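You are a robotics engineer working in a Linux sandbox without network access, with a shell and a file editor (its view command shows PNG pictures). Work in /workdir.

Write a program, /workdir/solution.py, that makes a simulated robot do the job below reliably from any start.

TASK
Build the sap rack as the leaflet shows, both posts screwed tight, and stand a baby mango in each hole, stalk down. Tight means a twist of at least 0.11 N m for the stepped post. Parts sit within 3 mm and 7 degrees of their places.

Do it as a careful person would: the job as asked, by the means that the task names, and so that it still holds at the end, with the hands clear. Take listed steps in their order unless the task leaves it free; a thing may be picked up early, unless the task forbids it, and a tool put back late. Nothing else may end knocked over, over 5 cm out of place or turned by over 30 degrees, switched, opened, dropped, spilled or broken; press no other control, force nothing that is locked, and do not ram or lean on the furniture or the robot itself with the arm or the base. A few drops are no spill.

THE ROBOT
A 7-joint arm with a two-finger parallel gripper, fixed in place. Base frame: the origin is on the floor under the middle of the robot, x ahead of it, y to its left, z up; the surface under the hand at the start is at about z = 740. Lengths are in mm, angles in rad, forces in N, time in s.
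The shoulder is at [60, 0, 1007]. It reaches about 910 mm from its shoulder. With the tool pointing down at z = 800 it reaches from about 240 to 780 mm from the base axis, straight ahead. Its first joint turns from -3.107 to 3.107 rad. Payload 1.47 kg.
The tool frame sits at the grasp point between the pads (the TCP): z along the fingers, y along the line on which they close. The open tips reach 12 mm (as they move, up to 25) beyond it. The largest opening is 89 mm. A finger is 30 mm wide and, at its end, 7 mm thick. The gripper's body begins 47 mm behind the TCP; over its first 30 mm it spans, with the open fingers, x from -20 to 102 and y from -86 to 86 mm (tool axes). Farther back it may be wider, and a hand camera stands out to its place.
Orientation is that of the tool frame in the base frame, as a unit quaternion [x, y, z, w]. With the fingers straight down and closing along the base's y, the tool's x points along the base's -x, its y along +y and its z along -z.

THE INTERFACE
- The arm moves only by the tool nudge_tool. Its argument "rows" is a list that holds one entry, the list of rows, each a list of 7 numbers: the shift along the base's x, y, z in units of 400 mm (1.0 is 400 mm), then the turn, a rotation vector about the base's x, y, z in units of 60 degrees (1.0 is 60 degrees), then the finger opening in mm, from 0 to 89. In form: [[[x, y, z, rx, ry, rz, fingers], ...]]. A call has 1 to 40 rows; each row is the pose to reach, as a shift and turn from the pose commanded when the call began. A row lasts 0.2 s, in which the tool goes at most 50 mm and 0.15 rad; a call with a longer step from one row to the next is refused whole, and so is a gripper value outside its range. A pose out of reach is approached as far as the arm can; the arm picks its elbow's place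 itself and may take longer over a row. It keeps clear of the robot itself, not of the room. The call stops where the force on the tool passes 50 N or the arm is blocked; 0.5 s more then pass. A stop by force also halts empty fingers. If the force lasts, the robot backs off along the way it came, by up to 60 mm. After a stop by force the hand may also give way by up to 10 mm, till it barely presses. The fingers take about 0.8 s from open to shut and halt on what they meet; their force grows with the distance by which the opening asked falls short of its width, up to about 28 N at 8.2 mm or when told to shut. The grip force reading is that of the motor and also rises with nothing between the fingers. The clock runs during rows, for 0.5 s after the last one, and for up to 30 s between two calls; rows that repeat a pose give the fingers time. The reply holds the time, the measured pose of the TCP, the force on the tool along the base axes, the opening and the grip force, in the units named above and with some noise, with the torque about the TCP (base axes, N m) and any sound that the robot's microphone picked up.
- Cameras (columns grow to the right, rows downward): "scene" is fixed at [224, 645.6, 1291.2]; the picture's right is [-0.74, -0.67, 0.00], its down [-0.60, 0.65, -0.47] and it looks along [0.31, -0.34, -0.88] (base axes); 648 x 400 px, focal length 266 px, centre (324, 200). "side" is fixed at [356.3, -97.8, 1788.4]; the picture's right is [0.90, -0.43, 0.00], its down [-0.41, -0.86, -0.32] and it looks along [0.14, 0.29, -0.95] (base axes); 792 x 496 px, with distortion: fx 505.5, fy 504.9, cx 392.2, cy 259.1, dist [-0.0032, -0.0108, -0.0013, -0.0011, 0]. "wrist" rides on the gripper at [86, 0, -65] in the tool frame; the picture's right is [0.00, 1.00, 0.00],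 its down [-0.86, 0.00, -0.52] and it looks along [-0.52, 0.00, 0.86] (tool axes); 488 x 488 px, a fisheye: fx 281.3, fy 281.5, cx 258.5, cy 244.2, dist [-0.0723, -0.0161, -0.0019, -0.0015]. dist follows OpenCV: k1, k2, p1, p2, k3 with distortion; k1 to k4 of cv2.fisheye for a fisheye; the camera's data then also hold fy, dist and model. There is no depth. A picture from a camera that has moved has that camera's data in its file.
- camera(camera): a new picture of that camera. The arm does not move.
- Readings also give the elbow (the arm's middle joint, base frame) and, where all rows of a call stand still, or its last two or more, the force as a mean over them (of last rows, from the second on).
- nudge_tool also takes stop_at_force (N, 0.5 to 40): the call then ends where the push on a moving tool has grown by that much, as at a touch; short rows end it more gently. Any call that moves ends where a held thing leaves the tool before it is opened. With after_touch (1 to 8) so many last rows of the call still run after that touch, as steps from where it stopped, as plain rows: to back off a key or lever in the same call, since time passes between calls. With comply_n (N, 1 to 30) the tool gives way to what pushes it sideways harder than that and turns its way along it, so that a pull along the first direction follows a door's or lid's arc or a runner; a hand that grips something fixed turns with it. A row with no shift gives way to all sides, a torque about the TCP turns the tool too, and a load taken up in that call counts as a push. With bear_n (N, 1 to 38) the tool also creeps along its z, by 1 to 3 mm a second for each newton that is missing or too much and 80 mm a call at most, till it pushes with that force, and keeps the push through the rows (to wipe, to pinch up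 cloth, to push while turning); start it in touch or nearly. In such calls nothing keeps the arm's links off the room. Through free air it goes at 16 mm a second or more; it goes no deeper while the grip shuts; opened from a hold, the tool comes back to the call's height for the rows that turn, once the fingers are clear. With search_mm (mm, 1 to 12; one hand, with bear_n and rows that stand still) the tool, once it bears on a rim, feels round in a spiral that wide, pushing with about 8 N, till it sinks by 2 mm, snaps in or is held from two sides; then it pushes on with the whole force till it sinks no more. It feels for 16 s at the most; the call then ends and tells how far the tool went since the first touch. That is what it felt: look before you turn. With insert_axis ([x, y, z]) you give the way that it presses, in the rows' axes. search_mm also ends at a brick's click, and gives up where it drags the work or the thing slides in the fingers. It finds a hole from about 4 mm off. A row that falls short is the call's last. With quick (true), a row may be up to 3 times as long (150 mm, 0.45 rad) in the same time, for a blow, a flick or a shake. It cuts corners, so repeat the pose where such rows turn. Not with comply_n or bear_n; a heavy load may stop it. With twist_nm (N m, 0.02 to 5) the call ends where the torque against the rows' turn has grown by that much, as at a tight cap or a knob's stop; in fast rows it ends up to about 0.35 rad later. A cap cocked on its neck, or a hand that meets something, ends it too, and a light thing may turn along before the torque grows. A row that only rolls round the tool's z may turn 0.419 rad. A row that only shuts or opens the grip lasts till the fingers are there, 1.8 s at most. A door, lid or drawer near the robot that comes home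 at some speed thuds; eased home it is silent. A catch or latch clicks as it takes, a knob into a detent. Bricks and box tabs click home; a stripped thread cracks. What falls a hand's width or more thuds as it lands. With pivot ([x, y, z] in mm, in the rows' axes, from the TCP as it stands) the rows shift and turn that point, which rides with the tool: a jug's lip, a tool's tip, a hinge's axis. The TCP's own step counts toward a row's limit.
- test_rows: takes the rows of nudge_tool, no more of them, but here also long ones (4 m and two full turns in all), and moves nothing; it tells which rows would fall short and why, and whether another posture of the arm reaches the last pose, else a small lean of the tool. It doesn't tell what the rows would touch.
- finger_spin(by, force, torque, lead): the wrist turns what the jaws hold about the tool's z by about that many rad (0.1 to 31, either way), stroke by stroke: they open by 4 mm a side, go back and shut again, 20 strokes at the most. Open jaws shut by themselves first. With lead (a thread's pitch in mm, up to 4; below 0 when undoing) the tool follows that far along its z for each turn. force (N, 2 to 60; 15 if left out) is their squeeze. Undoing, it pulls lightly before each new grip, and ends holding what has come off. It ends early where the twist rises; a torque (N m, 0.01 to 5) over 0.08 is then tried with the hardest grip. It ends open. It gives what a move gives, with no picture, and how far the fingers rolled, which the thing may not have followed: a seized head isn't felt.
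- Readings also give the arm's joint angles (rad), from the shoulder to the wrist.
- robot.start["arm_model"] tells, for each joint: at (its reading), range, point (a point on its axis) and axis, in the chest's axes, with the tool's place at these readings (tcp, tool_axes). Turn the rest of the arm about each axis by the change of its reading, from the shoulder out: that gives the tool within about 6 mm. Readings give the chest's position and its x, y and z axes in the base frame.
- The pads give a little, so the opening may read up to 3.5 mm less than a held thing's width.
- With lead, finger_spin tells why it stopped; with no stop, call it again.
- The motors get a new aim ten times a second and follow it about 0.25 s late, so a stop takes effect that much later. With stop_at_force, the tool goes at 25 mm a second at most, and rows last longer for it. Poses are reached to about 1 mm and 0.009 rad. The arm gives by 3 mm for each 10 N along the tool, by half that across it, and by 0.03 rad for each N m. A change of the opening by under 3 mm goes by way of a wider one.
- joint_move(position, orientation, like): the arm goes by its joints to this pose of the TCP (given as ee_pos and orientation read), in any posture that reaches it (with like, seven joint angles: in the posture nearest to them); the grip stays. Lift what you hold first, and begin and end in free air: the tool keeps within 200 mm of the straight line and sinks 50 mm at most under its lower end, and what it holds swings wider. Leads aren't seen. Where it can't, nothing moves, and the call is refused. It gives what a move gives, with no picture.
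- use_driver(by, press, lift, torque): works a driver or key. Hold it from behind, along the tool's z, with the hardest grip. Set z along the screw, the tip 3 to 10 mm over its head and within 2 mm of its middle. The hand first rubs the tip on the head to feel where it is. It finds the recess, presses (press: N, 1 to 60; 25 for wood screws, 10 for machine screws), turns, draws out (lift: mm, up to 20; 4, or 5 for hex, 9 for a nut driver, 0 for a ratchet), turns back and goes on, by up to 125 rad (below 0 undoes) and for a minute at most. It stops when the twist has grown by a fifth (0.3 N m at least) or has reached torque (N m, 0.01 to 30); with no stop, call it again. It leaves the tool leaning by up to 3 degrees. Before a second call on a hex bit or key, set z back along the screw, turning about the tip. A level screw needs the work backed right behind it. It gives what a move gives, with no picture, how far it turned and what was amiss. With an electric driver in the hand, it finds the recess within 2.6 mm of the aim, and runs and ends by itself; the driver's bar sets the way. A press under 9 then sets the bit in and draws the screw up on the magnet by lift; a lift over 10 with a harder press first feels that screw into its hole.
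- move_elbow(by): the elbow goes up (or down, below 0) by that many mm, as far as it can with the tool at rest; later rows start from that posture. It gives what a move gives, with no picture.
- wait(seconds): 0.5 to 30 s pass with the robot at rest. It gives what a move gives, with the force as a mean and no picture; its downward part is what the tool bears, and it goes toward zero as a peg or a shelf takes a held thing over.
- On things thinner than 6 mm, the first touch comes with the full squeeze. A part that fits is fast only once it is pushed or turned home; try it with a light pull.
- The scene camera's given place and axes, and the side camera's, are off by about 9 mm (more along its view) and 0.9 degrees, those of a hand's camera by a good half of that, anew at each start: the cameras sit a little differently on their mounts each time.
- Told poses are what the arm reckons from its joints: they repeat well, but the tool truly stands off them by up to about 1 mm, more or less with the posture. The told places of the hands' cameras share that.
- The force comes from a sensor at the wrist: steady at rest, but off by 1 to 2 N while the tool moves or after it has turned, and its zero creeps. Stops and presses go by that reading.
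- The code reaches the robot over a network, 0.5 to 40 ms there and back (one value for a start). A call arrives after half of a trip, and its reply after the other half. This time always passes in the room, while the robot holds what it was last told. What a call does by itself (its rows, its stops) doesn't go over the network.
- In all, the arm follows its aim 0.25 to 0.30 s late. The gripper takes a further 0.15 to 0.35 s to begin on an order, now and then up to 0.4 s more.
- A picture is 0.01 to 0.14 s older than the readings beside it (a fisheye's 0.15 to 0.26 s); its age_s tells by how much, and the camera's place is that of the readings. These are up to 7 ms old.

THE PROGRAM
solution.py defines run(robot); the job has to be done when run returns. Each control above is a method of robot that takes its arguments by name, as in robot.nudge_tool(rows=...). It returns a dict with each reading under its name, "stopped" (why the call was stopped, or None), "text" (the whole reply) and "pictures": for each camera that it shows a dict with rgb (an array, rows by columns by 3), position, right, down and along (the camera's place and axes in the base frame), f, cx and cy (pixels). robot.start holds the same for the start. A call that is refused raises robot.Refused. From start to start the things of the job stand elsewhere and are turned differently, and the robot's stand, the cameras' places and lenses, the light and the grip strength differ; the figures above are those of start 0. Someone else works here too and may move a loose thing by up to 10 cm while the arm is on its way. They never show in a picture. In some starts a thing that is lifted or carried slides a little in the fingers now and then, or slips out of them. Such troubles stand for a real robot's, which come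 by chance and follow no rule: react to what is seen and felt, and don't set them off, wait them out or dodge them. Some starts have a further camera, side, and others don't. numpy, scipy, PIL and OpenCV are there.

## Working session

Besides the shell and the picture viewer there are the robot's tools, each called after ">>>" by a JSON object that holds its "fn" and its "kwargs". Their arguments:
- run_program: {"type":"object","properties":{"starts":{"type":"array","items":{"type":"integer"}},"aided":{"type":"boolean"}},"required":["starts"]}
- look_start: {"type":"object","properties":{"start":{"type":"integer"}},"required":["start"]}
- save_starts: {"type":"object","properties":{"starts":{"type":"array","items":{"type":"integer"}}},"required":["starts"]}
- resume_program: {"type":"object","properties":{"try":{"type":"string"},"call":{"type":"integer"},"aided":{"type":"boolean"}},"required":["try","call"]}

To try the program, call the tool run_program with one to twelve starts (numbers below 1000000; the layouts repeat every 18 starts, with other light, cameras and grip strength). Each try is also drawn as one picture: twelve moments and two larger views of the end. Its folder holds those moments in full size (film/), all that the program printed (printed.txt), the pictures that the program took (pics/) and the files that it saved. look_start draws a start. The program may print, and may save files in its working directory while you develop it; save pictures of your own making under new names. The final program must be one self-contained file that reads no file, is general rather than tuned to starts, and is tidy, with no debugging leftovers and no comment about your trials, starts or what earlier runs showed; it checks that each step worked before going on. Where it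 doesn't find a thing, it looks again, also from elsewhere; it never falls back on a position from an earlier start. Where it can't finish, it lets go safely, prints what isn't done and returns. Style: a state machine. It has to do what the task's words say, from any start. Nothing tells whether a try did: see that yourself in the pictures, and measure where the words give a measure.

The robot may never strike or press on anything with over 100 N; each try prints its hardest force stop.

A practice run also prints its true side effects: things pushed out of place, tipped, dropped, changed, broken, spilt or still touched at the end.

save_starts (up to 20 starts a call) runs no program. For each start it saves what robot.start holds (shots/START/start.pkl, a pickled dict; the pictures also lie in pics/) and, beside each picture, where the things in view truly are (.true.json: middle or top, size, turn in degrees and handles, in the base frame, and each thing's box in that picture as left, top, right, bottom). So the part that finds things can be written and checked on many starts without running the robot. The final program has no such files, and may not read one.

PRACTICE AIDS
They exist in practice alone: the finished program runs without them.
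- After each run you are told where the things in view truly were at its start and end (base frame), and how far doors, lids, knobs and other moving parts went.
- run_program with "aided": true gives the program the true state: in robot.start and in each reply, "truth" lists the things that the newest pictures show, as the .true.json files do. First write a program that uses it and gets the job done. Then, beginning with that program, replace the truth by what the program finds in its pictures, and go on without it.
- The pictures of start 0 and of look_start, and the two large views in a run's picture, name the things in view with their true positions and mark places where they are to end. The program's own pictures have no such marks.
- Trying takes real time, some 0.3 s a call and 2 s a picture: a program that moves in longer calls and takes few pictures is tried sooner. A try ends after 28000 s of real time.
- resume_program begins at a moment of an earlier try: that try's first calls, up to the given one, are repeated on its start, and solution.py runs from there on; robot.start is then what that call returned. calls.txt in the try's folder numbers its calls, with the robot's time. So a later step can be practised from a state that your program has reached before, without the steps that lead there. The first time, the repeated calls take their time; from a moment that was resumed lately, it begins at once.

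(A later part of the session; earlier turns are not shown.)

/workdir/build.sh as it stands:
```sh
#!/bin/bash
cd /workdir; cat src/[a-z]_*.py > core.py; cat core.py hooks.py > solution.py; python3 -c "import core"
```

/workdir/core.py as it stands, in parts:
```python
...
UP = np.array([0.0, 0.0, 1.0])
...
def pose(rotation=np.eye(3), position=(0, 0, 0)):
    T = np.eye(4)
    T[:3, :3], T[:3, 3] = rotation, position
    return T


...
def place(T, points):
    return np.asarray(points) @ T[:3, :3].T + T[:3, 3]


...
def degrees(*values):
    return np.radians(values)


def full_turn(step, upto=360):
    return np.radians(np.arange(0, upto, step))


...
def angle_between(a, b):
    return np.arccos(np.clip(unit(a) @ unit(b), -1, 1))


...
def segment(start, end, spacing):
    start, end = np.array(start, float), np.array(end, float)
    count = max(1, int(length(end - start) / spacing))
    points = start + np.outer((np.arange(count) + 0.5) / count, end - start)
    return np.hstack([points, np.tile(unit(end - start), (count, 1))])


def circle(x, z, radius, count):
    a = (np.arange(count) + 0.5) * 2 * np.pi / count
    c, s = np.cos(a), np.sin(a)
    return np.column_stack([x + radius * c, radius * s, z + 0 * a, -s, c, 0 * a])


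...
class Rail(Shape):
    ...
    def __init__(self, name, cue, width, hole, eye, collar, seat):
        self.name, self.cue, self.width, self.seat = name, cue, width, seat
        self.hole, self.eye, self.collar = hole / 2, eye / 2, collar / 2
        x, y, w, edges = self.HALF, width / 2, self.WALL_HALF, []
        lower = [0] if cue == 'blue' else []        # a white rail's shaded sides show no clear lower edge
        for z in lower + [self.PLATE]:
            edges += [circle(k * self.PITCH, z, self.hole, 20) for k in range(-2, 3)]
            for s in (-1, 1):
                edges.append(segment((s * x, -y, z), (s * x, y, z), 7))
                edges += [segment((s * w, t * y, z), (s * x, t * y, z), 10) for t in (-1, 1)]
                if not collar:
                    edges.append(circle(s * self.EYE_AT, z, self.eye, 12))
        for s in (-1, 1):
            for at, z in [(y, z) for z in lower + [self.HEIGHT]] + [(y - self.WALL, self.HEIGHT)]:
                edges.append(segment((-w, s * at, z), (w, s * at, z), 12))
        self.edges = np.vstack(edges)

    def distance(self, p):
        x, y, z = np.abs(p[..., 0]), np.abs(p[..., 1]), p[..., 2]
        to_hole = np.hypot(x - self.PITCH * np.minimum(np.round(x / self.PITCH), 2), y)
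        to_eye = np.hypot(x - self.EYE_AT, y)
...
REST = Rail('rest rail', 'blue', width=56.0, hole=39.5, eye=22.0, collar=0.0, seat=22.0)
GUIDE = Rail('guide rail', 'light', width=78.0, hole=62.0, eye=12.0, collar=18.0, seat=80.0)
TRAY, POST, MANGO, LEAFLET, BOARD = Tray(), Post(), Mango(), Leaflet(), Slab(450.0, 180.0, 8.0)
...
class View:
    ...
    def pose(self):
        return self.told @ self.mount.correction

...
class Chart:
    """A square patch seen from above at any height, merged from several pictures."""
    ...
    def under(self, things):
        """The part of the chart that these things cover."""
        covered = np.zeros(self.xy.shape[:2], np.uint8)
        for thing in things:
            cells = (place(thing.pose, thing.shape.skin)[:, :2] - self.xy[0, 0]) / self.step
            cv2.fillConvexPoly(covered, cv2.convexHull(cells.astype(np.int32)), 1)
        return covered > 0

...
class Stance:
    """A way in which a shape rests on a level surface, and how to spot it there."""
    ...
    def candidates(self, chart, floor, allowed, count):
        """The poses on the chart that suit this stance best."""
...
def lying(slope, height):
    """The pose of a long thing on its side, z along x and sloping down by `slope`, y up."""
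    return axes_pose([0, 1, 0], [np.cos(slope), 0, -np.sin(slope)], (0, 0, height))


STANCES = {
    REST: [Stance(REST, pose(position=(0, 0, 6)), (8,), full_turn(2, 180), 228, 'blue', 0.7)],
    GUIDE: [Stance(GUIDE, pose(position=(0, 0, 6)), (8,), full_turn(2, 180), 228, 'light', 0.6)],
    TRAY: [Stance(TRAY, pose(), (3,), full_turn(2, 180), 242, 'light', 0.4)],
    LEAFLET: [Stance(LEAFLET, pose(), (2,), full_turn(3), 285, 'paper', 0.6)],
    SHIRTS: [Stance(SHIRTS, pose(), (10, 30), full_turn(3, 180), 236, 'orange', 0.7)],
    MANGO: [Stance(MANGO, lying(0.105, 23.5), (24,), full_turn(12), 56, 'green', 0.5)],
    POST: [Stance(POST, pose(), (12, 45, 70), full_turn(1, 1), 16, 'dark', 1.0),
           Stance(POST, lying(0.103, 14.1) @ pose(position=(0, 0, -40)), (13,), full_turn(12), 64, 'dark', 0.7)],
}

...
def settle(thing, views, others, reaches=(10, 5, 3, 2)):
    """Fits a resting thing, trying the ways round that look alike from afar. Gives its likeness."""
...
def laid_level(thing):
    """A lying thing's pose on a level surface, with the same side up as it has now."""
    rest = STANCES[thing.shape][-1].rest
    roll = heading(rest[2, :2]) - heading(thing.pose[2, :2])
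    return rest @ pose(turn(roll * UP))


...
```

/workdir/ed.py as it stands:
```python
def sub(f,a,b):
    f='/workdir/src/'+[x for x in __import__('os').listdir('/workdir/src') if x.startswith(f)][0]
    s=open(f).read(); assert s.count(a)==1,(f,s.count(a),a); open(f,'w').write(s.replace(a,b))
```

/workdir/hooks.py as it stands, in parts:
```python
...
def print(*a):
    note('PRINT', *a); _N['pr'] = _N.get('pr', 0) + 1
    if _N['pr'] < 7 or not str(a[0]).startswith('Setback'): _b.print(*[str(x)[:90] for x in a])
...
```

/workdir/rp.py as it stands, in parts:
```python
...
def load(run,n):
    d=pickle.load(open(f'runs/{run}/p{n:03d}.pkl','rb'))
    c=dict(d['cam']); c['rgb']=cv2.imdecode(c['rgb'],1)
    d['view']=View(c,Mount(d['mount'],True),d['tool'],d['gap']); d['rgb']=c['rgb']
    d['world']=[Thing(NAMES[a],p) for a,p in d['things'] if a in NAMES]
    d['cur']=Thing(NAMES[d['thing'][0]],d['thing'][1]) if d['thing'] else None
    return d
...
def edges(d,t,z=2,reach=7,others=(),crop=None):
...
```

View /workdir/v/a.png

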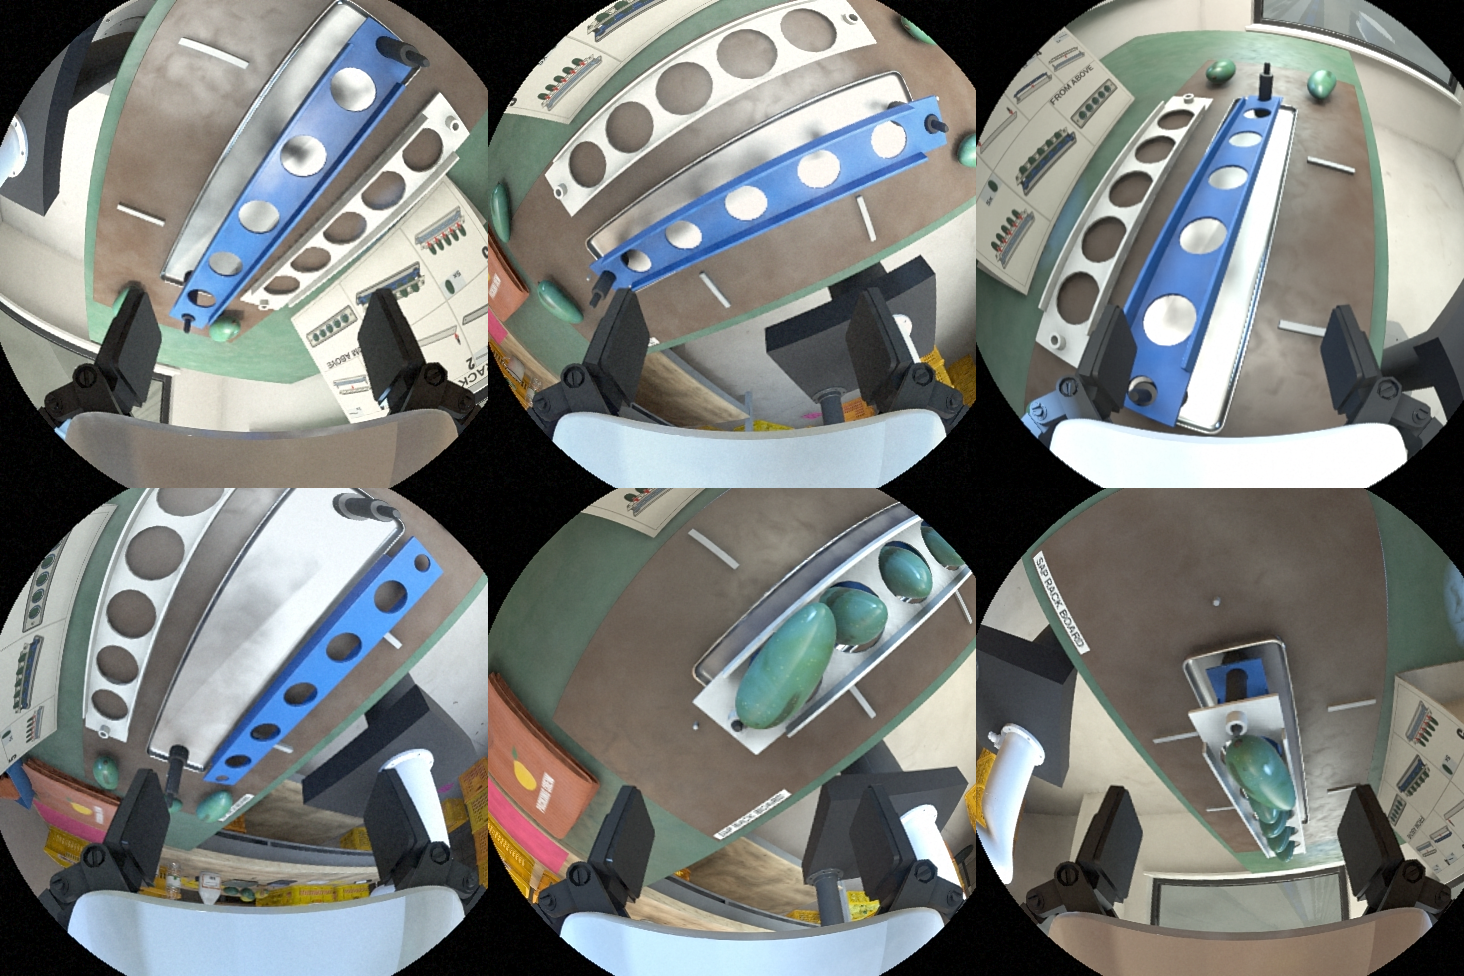

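```bash
cd /workdir
for k in 't rail' 'e rail'; do for s in '>locate' '>check'; do echo -n "$s $k: "; grep -h "$s *$k" runs/02[4-8]*/log.txt | sed 's/.*lk\(....\).*/\1/' | sort | head -10 | tr '\n' ' '; echo; done; done
cat > e1.py <<'E'
from ed import sub
sub('b','''        x, y, w, edges = self.HALF, width / 2, self.WALL_HALF, []
        lower = [0] if cue == 'blue' else []        # a white rail's shaded sides show no clear lower edge
        for z in lower + [self.PLATE]:
            edges += [circle(k * self.PITCH, z, self.hole, 20) for k in range(-2, 3)]
            for s in (-1, 1):
                edges.append(segment((s * x, -y, z), (s * x, y, z), 7))
                edges += [segment((s * w, t * y, z), (s * x, t * y, z), 10) for t in (-1, 1)]
                if not collar:
                    edges.append(circle(s * self.EYE_AT, z, self.eye, 12))
        for s in (-1, 1):
            for at, z in [(y, z) for z in lower + [self.HEIGHT]] + [(y - self.WALL, self.HEIGHT)]:
                edges.append(segment((-w, s * at, z), (w, s * at, z), 12))
        self.edges = np.vstack(edges)
''','''        x, y, w, edges = self.HALF, width / 2, self.WALL_HALF, []
        for z in (0, self.PLATE):
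            edges += [circle(k * self.PITCH, z, self.hole, 20) for k in range(-2, 3)]
            for s in (-1, 1):
                edges.append(segment((s * x, -y, z), (s * x, y, z), 7))
                edges += [segment((s * w, t * y, z), (s * x, t * y, z), 10) for t in (-1, 1)]
                if not collar:
                    edges.append(circle(s * self.EYE_AT, z, self.eye, 12))
        for s in (-1, 1):
            for at, z in ((y, 0), (y, self.HEIGHT), (y - self.WALL, self.HEIGHT)):
                edges.append(segment((-w, s * at, z), (w, s * at, z), 12))
        self.edges = np.vstack(edges)

    def edges_from(self, eye):
        """A white rail's shaded sides show no clear edge toward its far face."""
        return self.edges if self.cue == 'blue' else self.edges[(self.edges[:, 2] > 0) == (eye[2] > 0)]
''')
sub('d','''STANCES = {
    REST: [Stance(REST, pose(position=(0, 0, 6)), (8,), full_turn(2, 180), 228, 'blue', 0.7)],
    GUIDE: [Stance(GUIDE, pose(position=(0, 0, 6)), (8,), full_turn(2, 180), 228, 'light', 0.6)],
''','''STANCES = {
    REST: [Stance(REST, pose(position=z * UP), (z + 2,), full_turn(2, 180), 228, 'blue', 0.7) for z in (6, 40, 75)],
    GUIDE: [Stance(GUIDE, pose(position=z * UP), (z + 2,), full_turn(2, 180), 228, 'light', 0.6) for z in (6, 45, 88)],
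''')
sub('d','''    MANGO: [Stance(MANGO, lying(0.105, 23.5), (24,), full_turn(12), 56, 'green', 0.5)],
''','''    MANGO: [Stance(MANGO, lying(0.105, z), (z,), full_turn(12), 56, 'green', 0.5) for z in (23.5, 110)],
''')
sub('d','''    POST: [Stance(POST, pose(), (12, 45, 70), full_turn(1, 1), 16, 'dark', 1.0),
           Stance(POST, lying(0.103, 14.1) @ pose(position=(0, 0, -40)), (13,), full_turn(12), 64, 'dark', 0.7)],
''','''    POST: [Stance(POST, lying(0.103, 14.1) @ pose(position=(0, 0, -40)), (13,), full_turn(12), 64, 'dark', 0.7),
           Stance(POST, pose(), (12, 45, 70), full_turn(1, 1), 16, 'dark', 1.0)],
''')
sub('g',"STANCES[thing.shape][-1].rest","STANCES[thing.shape][0].rest")
E
python3 e1.py && ./build.sh && cat > t47.py <<'E'
# candidates for dropped things, offline
from rp import *
import time
def scene(run,ns,shape):
    D=[load(run,n) for n in ns]; W=[w for w in D[-1]['world']]
    T=[t for t in D[-1]['truth'] if t['name']==shape.name]; T=max(T,key=lambda t:t['centre'][2])
    return [d['view'] for d in D],W,T
if __name__=='__main__':
  for run,ns,sh in (('028_start980177',(47,48,49),REST),('028_start296545',(47,48,49),REST),('028_start551823',(52,53,54),REST),('028_start326575',(86,87,88),MANGO)):
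    V,W,T=scene(run,ns,sh); print(run,T['centre'],T['yaw'],T['tilt'])
    ch=Chart(V,T['centre'],sh.size+260,3)
    for st in STANCES[sh]:
        for s,t in st.candidates(ch,746,~ch.under([w for w in W if w.shape is MANGO]),2):
            p=t.at.copy(); t0=time.time(); l=settle(t,V,W); print('  ',p,'%.2f'%s,'->',place(t.pose,(0,0,9*(sh is not MANGO))),'tilt %.0f lk %.2f %.1fs'%(np.degrees(angle_between(t.axis,UP)),l,time.time()-t0))
E
python3 t47.py
```

```text
>locate t rail: 0.71 0.74 0.74 0.75 0.86 0.88 0.89 0.90 0.90 0.90 
>check t rail: 0.69 0.75 0.87 0.87 0.88 0.88 0.88 0.88 0.88 0.89 
>locate e rail: 0.93 0.98 0.98 0.98 0.99 0.99 0.99 0.99 0.99 1.00 
>check e rail: 0.71 0.74 0.76 0.78 0.79 0.82 0.83 0.85 0.85 0.85 
028_start980177 [457.0, 91.0, 816.0] -90.0 9
   [424.6 109.6 752. ] 0.15 -> [429.5 113.6 766.3] tilt 18 lk 0.21 0.3s
   [427.6 172.6 752. ] 0.14 -> [430.2 174.4 770.7] tilt 9 lk 0.19 0.3s
   [445.6  88.6 786. ] 0.33 -> [455.7  91.1 814.6] tilt 9 lk 0.94 0.2s
   [448.6 166.6 786. ] 0.30 -> [455.6 166.8 808. ] tilt 9 lk 0.73 0.2s
   [460.6  88.6 821. ] 0.48 -> [455.8  91.1 814.7] tilt 9 lk 0.94 0.2s
   [457.6  16.6 821. ] 0.41 -> [456.   15.4 821.3] tilt 9 lk 0.67 0.2s
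028_start296545 [441.0, 353.0, 814.0] -45.0 11
   [444.6 353.6 752. ] 0.16 -> [441.9 355.6 782.5] tilt 3 lk 0.24 0.3s
   [480.6 293.6 752. ] 0.15 -> [483.2 295.7 756.6] tilt 12 lk 0.00 0.2s
   [441.6 353.6 786. ] 0.31 -> [441.2 352.5 812.6] tilt 11 lk 0.90 0.3s
   [492.6 299.6 786. ] 0.27 -> [494.3 298.9 803.4] tilt 11 lk 0.66 0.3s
   [441.6 353.6 821. ] 0.45 -> [441.2 352.5 812.7] tilt 11 lk 0.90 0.3s
   [387.6 407.6 821. ] 0.41 -> [388.1 406.  821.9] tilt 11 lk 0.71 0.3s
028_start551823 [381.0, -62.0, 769.0] -91.0 171
   [378.6 -61.4 752. ] 0.47 -> [379.2 -62.2 781.5] tilt 8 lk 0.71 0.3s
   [378.6  16.6 752. ] 0.43 -> [382.8  13.7 772.6] tilt 14 lk 0.41 0.2s
   [384.6 -64.4 786. ] 0.49 -> [379.2 -62.2 781.6] tilt 8 lk 0.71 0.2s
   [384.6  10.6 786. ] 0.44 -> [380.5  13.7 781.7] tilt 8 lk 0.48 0.2s
   [384.6  -4.4 821. ] 0.23 -> [378.7  -5.4 829.1] tilt 4 lk 0.18 0.2s
   [381.6 -64.4 821. ] 0.22 -> [381.5 -62.6 833.4] tilt 1 lk 0.12 0.2s
028_start326575 [415.0, 319.0, 857.0] 151.0 49
   [519.4 156.4 769.5] 0.37 -> [520.8 167.5 769. ] tilt 98 lk 0.00 0.1s
   [450.4 228.4 769.5] 0.30 -> [442.4 242.1 768.2] tilt 87 lk 0.00 0.4s
   [414.4 318.4 856. ] 0.52 -> [414.8 318.1 855.4] tilt 84 lk 0.70 0.4s
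   [447.4 294.4 856. ] 0.36 -> [439.1 296.7 858.4] tilt 91 lk 0.30 0.5s
```

```bash
cd /workdir; wc -l src/*.py; cat src/a_head.py src/b_shapes.py
```

```text
  102 src/a_head.py
  285 src/b_shapes.py
  204 src/c_vision.py
  242 src/d_find.py
  137 src/e_arm.py
  153 src/f_plan.py
  268 src/g_parts.py
  553 src/h_job.py
 1944 total
"""Builds the sap rack and stands a baby mango, stalk down, in each of its holes.

Lengths are in mm, angles in rad, forces in N. Poses are 4 x 4 matrices in the base frame.
"""
import itertools
from dataclasses import dataclass, field
from functools import cached_property, lru_cache

import cv2
import numpy as np
from scipy.spatial.transform import Rotation

UP = np.array([0.0, 0.0, 1.0])
TABLE = 740.0


# ---------------------------------------------------------------- geometry

def pose(rotation=np.eye(3), position=(0, 0, 0)):
    T = np.eye(4)
    T[:3, :3], T[:3, 3] = rotation, position
    return T


def turn(vector):
    return Rotation.from_rotvec(vector).as_matrix()


HALF_TURN = pose(turn(np.pi * UP))


def turn_between(A, B):
    """The rotation vector that takes the orientation of pose A to that of pose B."""
    return Rotation.from_matrix(B[..., :3, :3] @ np.swapaxes(A[..., :3, :3], -1, -2)).as_rotvec()


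def flat_pose(position, yaw):
    return pose(turn(yaw * UP), position)


def axes_pose(x, z, position):
    """The pose with this z axis and with its x axis as near to x as can be."""
    z = unit(z)
    y = unit(np.cross(z, x))
    return pose(np.column_stack([np.cross(y, z), y, z]), position)


def hand_down(position, yaw, pitch=0.0):
    """A tool pose with the fingers down, and leaning by pitch toward yaw, where its camera looks."""
    return pose(turn(yaw * UP) @ turn([0, -pitch, 0]) @ np.diag([-1.0, 1, -1]), position)


def shifted(T, shift):
    T = np.array(T)
    T[..., :3, 3] += shift
    return T


def stepped(T, step):
    """T after a shift and a turn about its own origin, both along the base axes."""
    return pose(turn(step[3:]) @ T[:3, :3], T[:3, 3] + step[:3])


def inverse(T):
    return pose(T[:3, :3].T, -T[:3, :3].T @ T[:3, 3])


def place(T, points):
    return np.asarray(points) @ T[:3, :3].T + T[:3, 3]


def place_each(poses, points):
    return points @ poses[:, :3, :3].transpose(0, 2, 1) + poses[:, None, :3, 3]


def local(T, points):
    return (np.asarray(points) - T[:3, 3]) @ T[:3, :3]


def length(v):
    return np.sqrt(np.sum(np.square(v), axis=-1))


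def unit(v):
    v = np.asarray(v, float)
    return v / (length(v)[..., None] + 1e-12)


def degrees(*values):
    return np.radians(values)


def full_turn(step, upto=360):
    return np.radians(np.arange(0, upto, step))


def heading(v):
    return np.arctan2(v[1], v[0])


def angle_between(a, b):
    return np.arccos(np.clip(unit(a) @ unit(b), -1, 1))


# ---------------------------------------------------------------- shapes of the things

def block(*excess):
    """Signed distance to a solid, from how far a point lies beyond each of its bounds."""
    excess = np.broadcast_arrays(*excess)
    outside = np.sqrt(sum(np.maximum(e, 0) ** 2 for e in excess))
    return outside + np.minimum(np.maximum.reduce(excess), 0)


def span(value, low, high):
    return np.maximum(low - value, value - high)


def segment(start, end, spacing):
    start, end = np.array(start, float), np.array(end, float)
    count = max(1, int(length(end - start) / spacing))
    points = start + np.outer((np.arange(count) + 0.5) / count, end - start)
    return np.hstack([points, np.tile(unit(end - start), (count, 1))])


def circle(x, z, radius, count):
    a = (np.arange(count) + 0.5) * 2 * np.pi / count
    c, s = np.cos(a), np.sin(a)
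    return np.column_stack([x + radius * c, radius * s, z + 0 * a, -s, c, 0 * a])


class Shape:
    """A rigid body: a signed distance, and edges (point, tangent) that may form its outline."""
    cue = 'light'
    berth = 0.0
    middle = np.zeros(3)
    edges = np.zeros((0, 6))

    def distance(self, p):
        raise NotImplementedError

    @cached_property
    def skin(self):
        """Points all over the surface."""
        return np.vstack([self.outline(eye)[0][::3] for eye in 1000 * np.eye(3) + 1])

    @cached_property
    def size(self):
        return length(self.skin - self.middle).max()

    def gripped(self, across, gap):
        """The shape as it is between pads that close along `across`."""
        return self

    def edges_from(self, eye):
        return self.edges

    def outline(self, eye):
        """Points of the outline as seen from eye, with their outward normals."""
        edges = self.edges_from(eye)
        points, ray = edges[:, :3], unit(edges[:, :3] - eye)
        normal = np.cross(edges[:, 3:], ray)
        clear = length(normal) > 0.25
        points, ray, normal = points[clear], ray[clear], unit(normal[clear])
        along = (ray[:, None] * np.arange(-28, 28.1, 0.8)[:, None]).astype(np.float32)

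        def meets(start, rows):
            return self.distance(start[rows, None].astype(np.float32) + along[rows]).min(1) < 0

        every = np.ones(len(points), bool)
        ahead, behind = meets(points + 0.7 * normal, every), meets(points - 0.7 * normal, every)
        normal[ahead] *= -1
        rim = ahead != behind
        rim[rim] = ~meets(points + 2.5 * normal, rim)
        return points[rim], normal[rim]


class Rail(Shape):
    """A channel with five holes and an eye at each end. Origin: the middle of its underside."""
    HALF, HEIGHT, PLATE, WALL, WALL_HALF, PITCH, EYE_AT = 224.0, 18.0, 4.0, 3.6, 184.0, 76.0, 208.0

    def __init__(self, name, cue, width, hole, eye, collar, seat):
        self.name, self.cue, self.width, self.seat = name, cue, width, seat
        self.hole, self.eye, self.collar = hole / 2, eye / 2, collar / 2
        x, y, w, edges = self.HALF, width / 2, self.WALL_HALF, []
        for z in (0, self.PLATE):
            edges += [circle(k * self.PITCH, z, self.hole, 20) for k in range(-2, 3)]
            for s in (-1, 1):
                edges.append(segment((s * x, -y, z), (s * x, y, z), 7))
                edges += [segment((s * w, t * y, z), (s * x, t * y, z), 10) for t in (-1, 1)]
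                if not collar:
                    edges.append(circle(s * self.EYE_AT, z, self.eye, 12))
        for s in (-1, 1):
            for at, z in ((y, 0), (y, self.HEIGHT), (y - self.WALL, self.HEIGHT)):
                edges.append(segment((-w, s * at, z), (w, s * at, z), 12))
        self.edges = np.vstack(edges)

    def edges_from(self, eye):
        """A white rail's shaded sides show no clear edge toward its far face."""
        return self.edges if self.cue == 'blue' else self.edges[(self.edges[:, 2] > 0) == (eye[2] > 0)]

    def distance(self, p):
        x, y, z = np.abs(p[..., 0]), np.abs(p[..., 1]), p[..., 2]
        to_hole = np.hypot(x - self.PITCH * np.minimum(np.round(x / self.PITCH), 2), y)
        to_eye = np.hypot(x - self.EYE_AT, y)
        half = self.width / 2
        bounds = np.maximum.reduce([x - self.HALF, y - half, self.hole - to_hole, self.eye - to_eye])
        d = np.minimum(block(bounds, span(z, 0, self.PLATE)),
                       block(x - self.WALL_HALF, span(y, half - self.WALL, half), span(z, 0, self.HEIGHT)))
        if self.collar:
            d = np.minimum(d, block(span(to_eye, self.eye, self.collar), span(z, 0, 17)))
        return d


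class Tray(Shape):
    """The drip tray. Origin: the middle of its underside."""
    name = 'drip tray'
    HALF, HALF_WIDTH, HEIGHT, FLOOR, STUD_TOP = 235.0, 55.0, 16.0, 4.0, 15.0

    def __init__(self):
        x, y, z = self.HALF, self.HALF_WIDTH, self.HEIGHT - 1
        self.edges = np.vstack([part for s in (-1, 1) for part in (
            segment((15 - x, s * y, z), (x - 15, s * y, z), 10), segment((s * x, 15 - y, z), (s * x, y - 15, z), 4))])

    def distance(self, p):
        rim = np.maximum(np.abs(p[..., 0]) - self.HALF, np.abs(p[..., 1]) - self.HALF_WIDTH)
        return np.minimum(block(rim, span(p[..., 2], 0, self.FLOOR)),
                          block(span(rim, -7, 0), span(p[..., 2], 0, self.HEIGHT)))

    def outline(self, eye):
        points, tangent = self.edges[:, :3], self.edges[:, 3:]
        normal = unit(np.cross(tangent, points - eye))
        outward = np.cross(tangent, UP)
        outward *= np.sign(np.sum(outward * points, 1))[:, None]
        return points, normal * np.sign(np.sum(normal * outward, 1))[:, None]


class Post(Shape):
    """The stepped post. Origin: the middle of its foot's underside, z toward the pin."""
    name = 'stepped post'
    cue = 'dark'
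    STEPS = ((16.0, 0.0, 22.0), (10.0, 22.0, 80.0), (5.0, 80.0, 97.0), (3.0, 97.0, 102.0))
    HEIGHT, SHAFT = 102.0, 20.0
    middle = np.array([0, 0, 40.0])

    def distance(self, p):
        r = np.hypot(p[..., 0], p[..., 1])
        return np.minimum.reduce([block(r - radius, span(p[..., 2], low, high)) for radius, low, high in self.STEPS])

    def edges_from(self, eye):
        edges = [circle(0, z, 15.6, 18) for z in (0.4, 21.6)] + [circle(0, 79.2, 9.4, 12), circle(0, 101.7, 2.2, 6)]
        for radius, low, high in self.STEPS[:3]:
            spread = np.arccos(min(1, radius / (np.hypot(*eye[:2]) + 1e-9)))
            for a in heading(eye) + np.array([-spread, spread]):
                x, y = radius * np.cos(a), radius * np.sin(a)
                edges.append(segment((x, y, low + 1), (x, y, high - 1), 3))
        return np.vstack(edges)


class Mango(Shape):
    """A baby mango. Origin: its middle, z from the stalk to the tip, x to where both ends bend."""
    name = 'baby mango'
    cue = 'green'
    HALF, FLATNESS = 54.6, 0.9
    SEAT_POINT = np.array([3.0, 0, -43.0])      # the middle of the girth on which it sits in a hole
    WIDE = (-2.0, -2.1, 5.8, -4.35, 26.6)
    BEND = (2.2, 2.75, 5.5, -0.35, -0.45)

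    def __init__(self):
        t, a = np.meshgrid(np.sin(np.linspace(-1.54, 1.54, 51)), np.arange(60) * np.pi / 30, indexing='ij')
        self.grid = self.surface(t, a)
        self.normals = unit(np.cross(self.surface(t, a + 1e-4) - self.grid, self.surface(t + 1e-6, a) - self.grid))

    def surface(self, t, a):
        radius = np.polyval(self.WIDE, t) * np.sqrt(1 - t * t)
        return np.stack([np.polyval(self.BEND, t) + radius * np.cos(a), self.FLATNESS * radius * np.sin(a), self.HALF * t], -1)

    def distance(self, p):
        t = p[..., 2] / self.HALF
        wide = np.polyval(self.WIDE, np.clip(t, -1, 1))
        x, y = (p[..., 0] - np.polyval(self.BEND, np.clip(t, -1, 1))) / wide, p[..., 1] / (self.FLATNESS * wide)
        k = np.sqrt(x * x + y * y + t * t) + 1e-6
        return k * (k - 1) / (np.sqrt((x / wide) ** 2 + (y / (self.FLATNESS * wide)) ** 2 + (t / self.HALF) ** 2) + 1e-9)

    def width_between(self, hold):
        """How wide it is where the pads of a tool at this pose would meet it."""
        x, y, z = local(hold, self.grid.reshape(-1, 3)).T
        between = y[(np.abs(x) < 15) & (z < finger_reach(50) + 5.5)]
        return np.ptp(between) if len(between) else 50.0

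    def gripped(self, across, gap):
        squeezed, depth = Mango(), self.grid @ across
        squeezed.grid = self.grid - max(1 - (gap + 0.6) / np.ptp(depth), 0) * (depth - (depth.max() + depth.min()) / 2)[..., None] * across
        return squeezed

    def outline(self, eye):
        points, normals = self.grid.reshape(-1, 3), self.normals.reshape(-1, 3)
        seen = local(axes_pose([0.6, 0.7, 0.4], -eye, eye), points)
        hull = cv2.convexHull((1000 * seen[:, :2] / seen[:, 2:]).astype(np.float32), returnPoints=False)[:, 0]
        return points[hull], normals[hull]


class Leaflet(Shape):
    """A stiff sheet that leans on a strut. Origin: the middle of its lower edge, y to its back."""
    name = 'leaflet'
    cue = 'colour'
    berth = 6.0
    HALF, BACK, HEIGHT, DEPTH = 210.0, 134.0, 265.0, 193.0

    def __init__(self):
        x, y, z = self.HALF, self.BACK, self.HEIGHT
        corners = [(-x, 0, 0), (x, 0, 0), (x, y, z), (-x, y, z)]
        self.edges = np.vstack([segment(corners[k - 1], corners[k], 10) for k in range(4)])

    def distance(self, p):
        front = (p[..., 2] * self.BACK - p[..., 1] * self.HEIGHT) / np.hypot(self.BACK, self.HEIGHT)
        return block(np.abs(p[..., 0]) - self.HALF, np.maximum(front, p[..., 2] - self.HEIGHT), p[..., 1] - self.DEPTH)

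    def outline(self, eye):
        points = self.edges[:, :3]
        normal = unit(np.cross(self.edges[:, 3:], points - eye))
        return points, normal * np.sign(np.sum(normal * (points - points.mean(0)), 1))[:, None]


class Slab(Shape):
    """A box. Origin: the middle of its underside."""
    name = 'slab'
    cue = 'orange'

    def __init__(self, half_x, half_y, height, berth=0.0):
        self.half, self.height, self.berth = np.array([half_x, half_y]), height, berth
        corners = self.half * [(-1, -1), (1, -1), (1, 1), (-1, 1)]
        self.edges = np.vstack([segment((*corners[k - 1], z), (*corners[k], z), 15) for k in range(4) for z in (0, height)])

    def distance(self, p):
        return block(np.abs(p[..., 0]) - self.half[0], np.abs(p[..., 1]) - self.half[1], span(p[..., 2], 0, self.height))


REST = Rail('rest rail', 'blue', width=56.0, hole=39.5, eye=22.0, collar=0.0, seat=22.0)
GUIDE = Rail('guide rail', 'light', width=78.0, hole=62.0, eye=12.0, collar=18.0, seat=80.0)
TRAY, POST, MANGO, LEAFLET, BOARD = Tray(), Post(), Mango(), Leaflet(), Slab(450.0, 180.0, 8.0)
SHIRTS = Slab(146.0, 189.0, 40.0, berth=8.0)


@dataclass(eq=False)
class Thing:
    """A shape at a pose. Its riders are the parts fitted to it, which move with it."""
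    shape: Shape
    pose: np.ndarray
    riders: list = field(default_factory=list)
    tried: list = field(default_factory=list)       # the tool poses at which the hand has gone for it
    likeness: float = 0.0
    setbacks: int = 0
    misses: int = 0
    straightenings: int = 0
    in_the_way: bool = False
    inspected: bool = False
    came_from: np.ndarray = 0.0
    doubted_at: np.ndarray = 0.0

    def move_to(self, new_pose):
        for rider in self.riders:
            rider.pose = new_pose @ inverse(self.pose) @ rider.pose
        self.pose = new_pose

    @property
    def pieces(self):
        """The thing and those of its riders that are firmly part of it."""
        return [self] + [rider for rider in self.riders if rider.shape is not MANGO]

    @property
    def at(self):
        return self.pose[:3, 3]

    @property
    def middle(self):
        return place(self.pose, self.shape.middle)

    @property
    def axis(self):
        return self.pose[:3, 2]

    @property
    def stands(self):
        return self.axis[2] > 0.8

    def distance(self, points):
        return self.shape.distance(local(self.pose, points))
```

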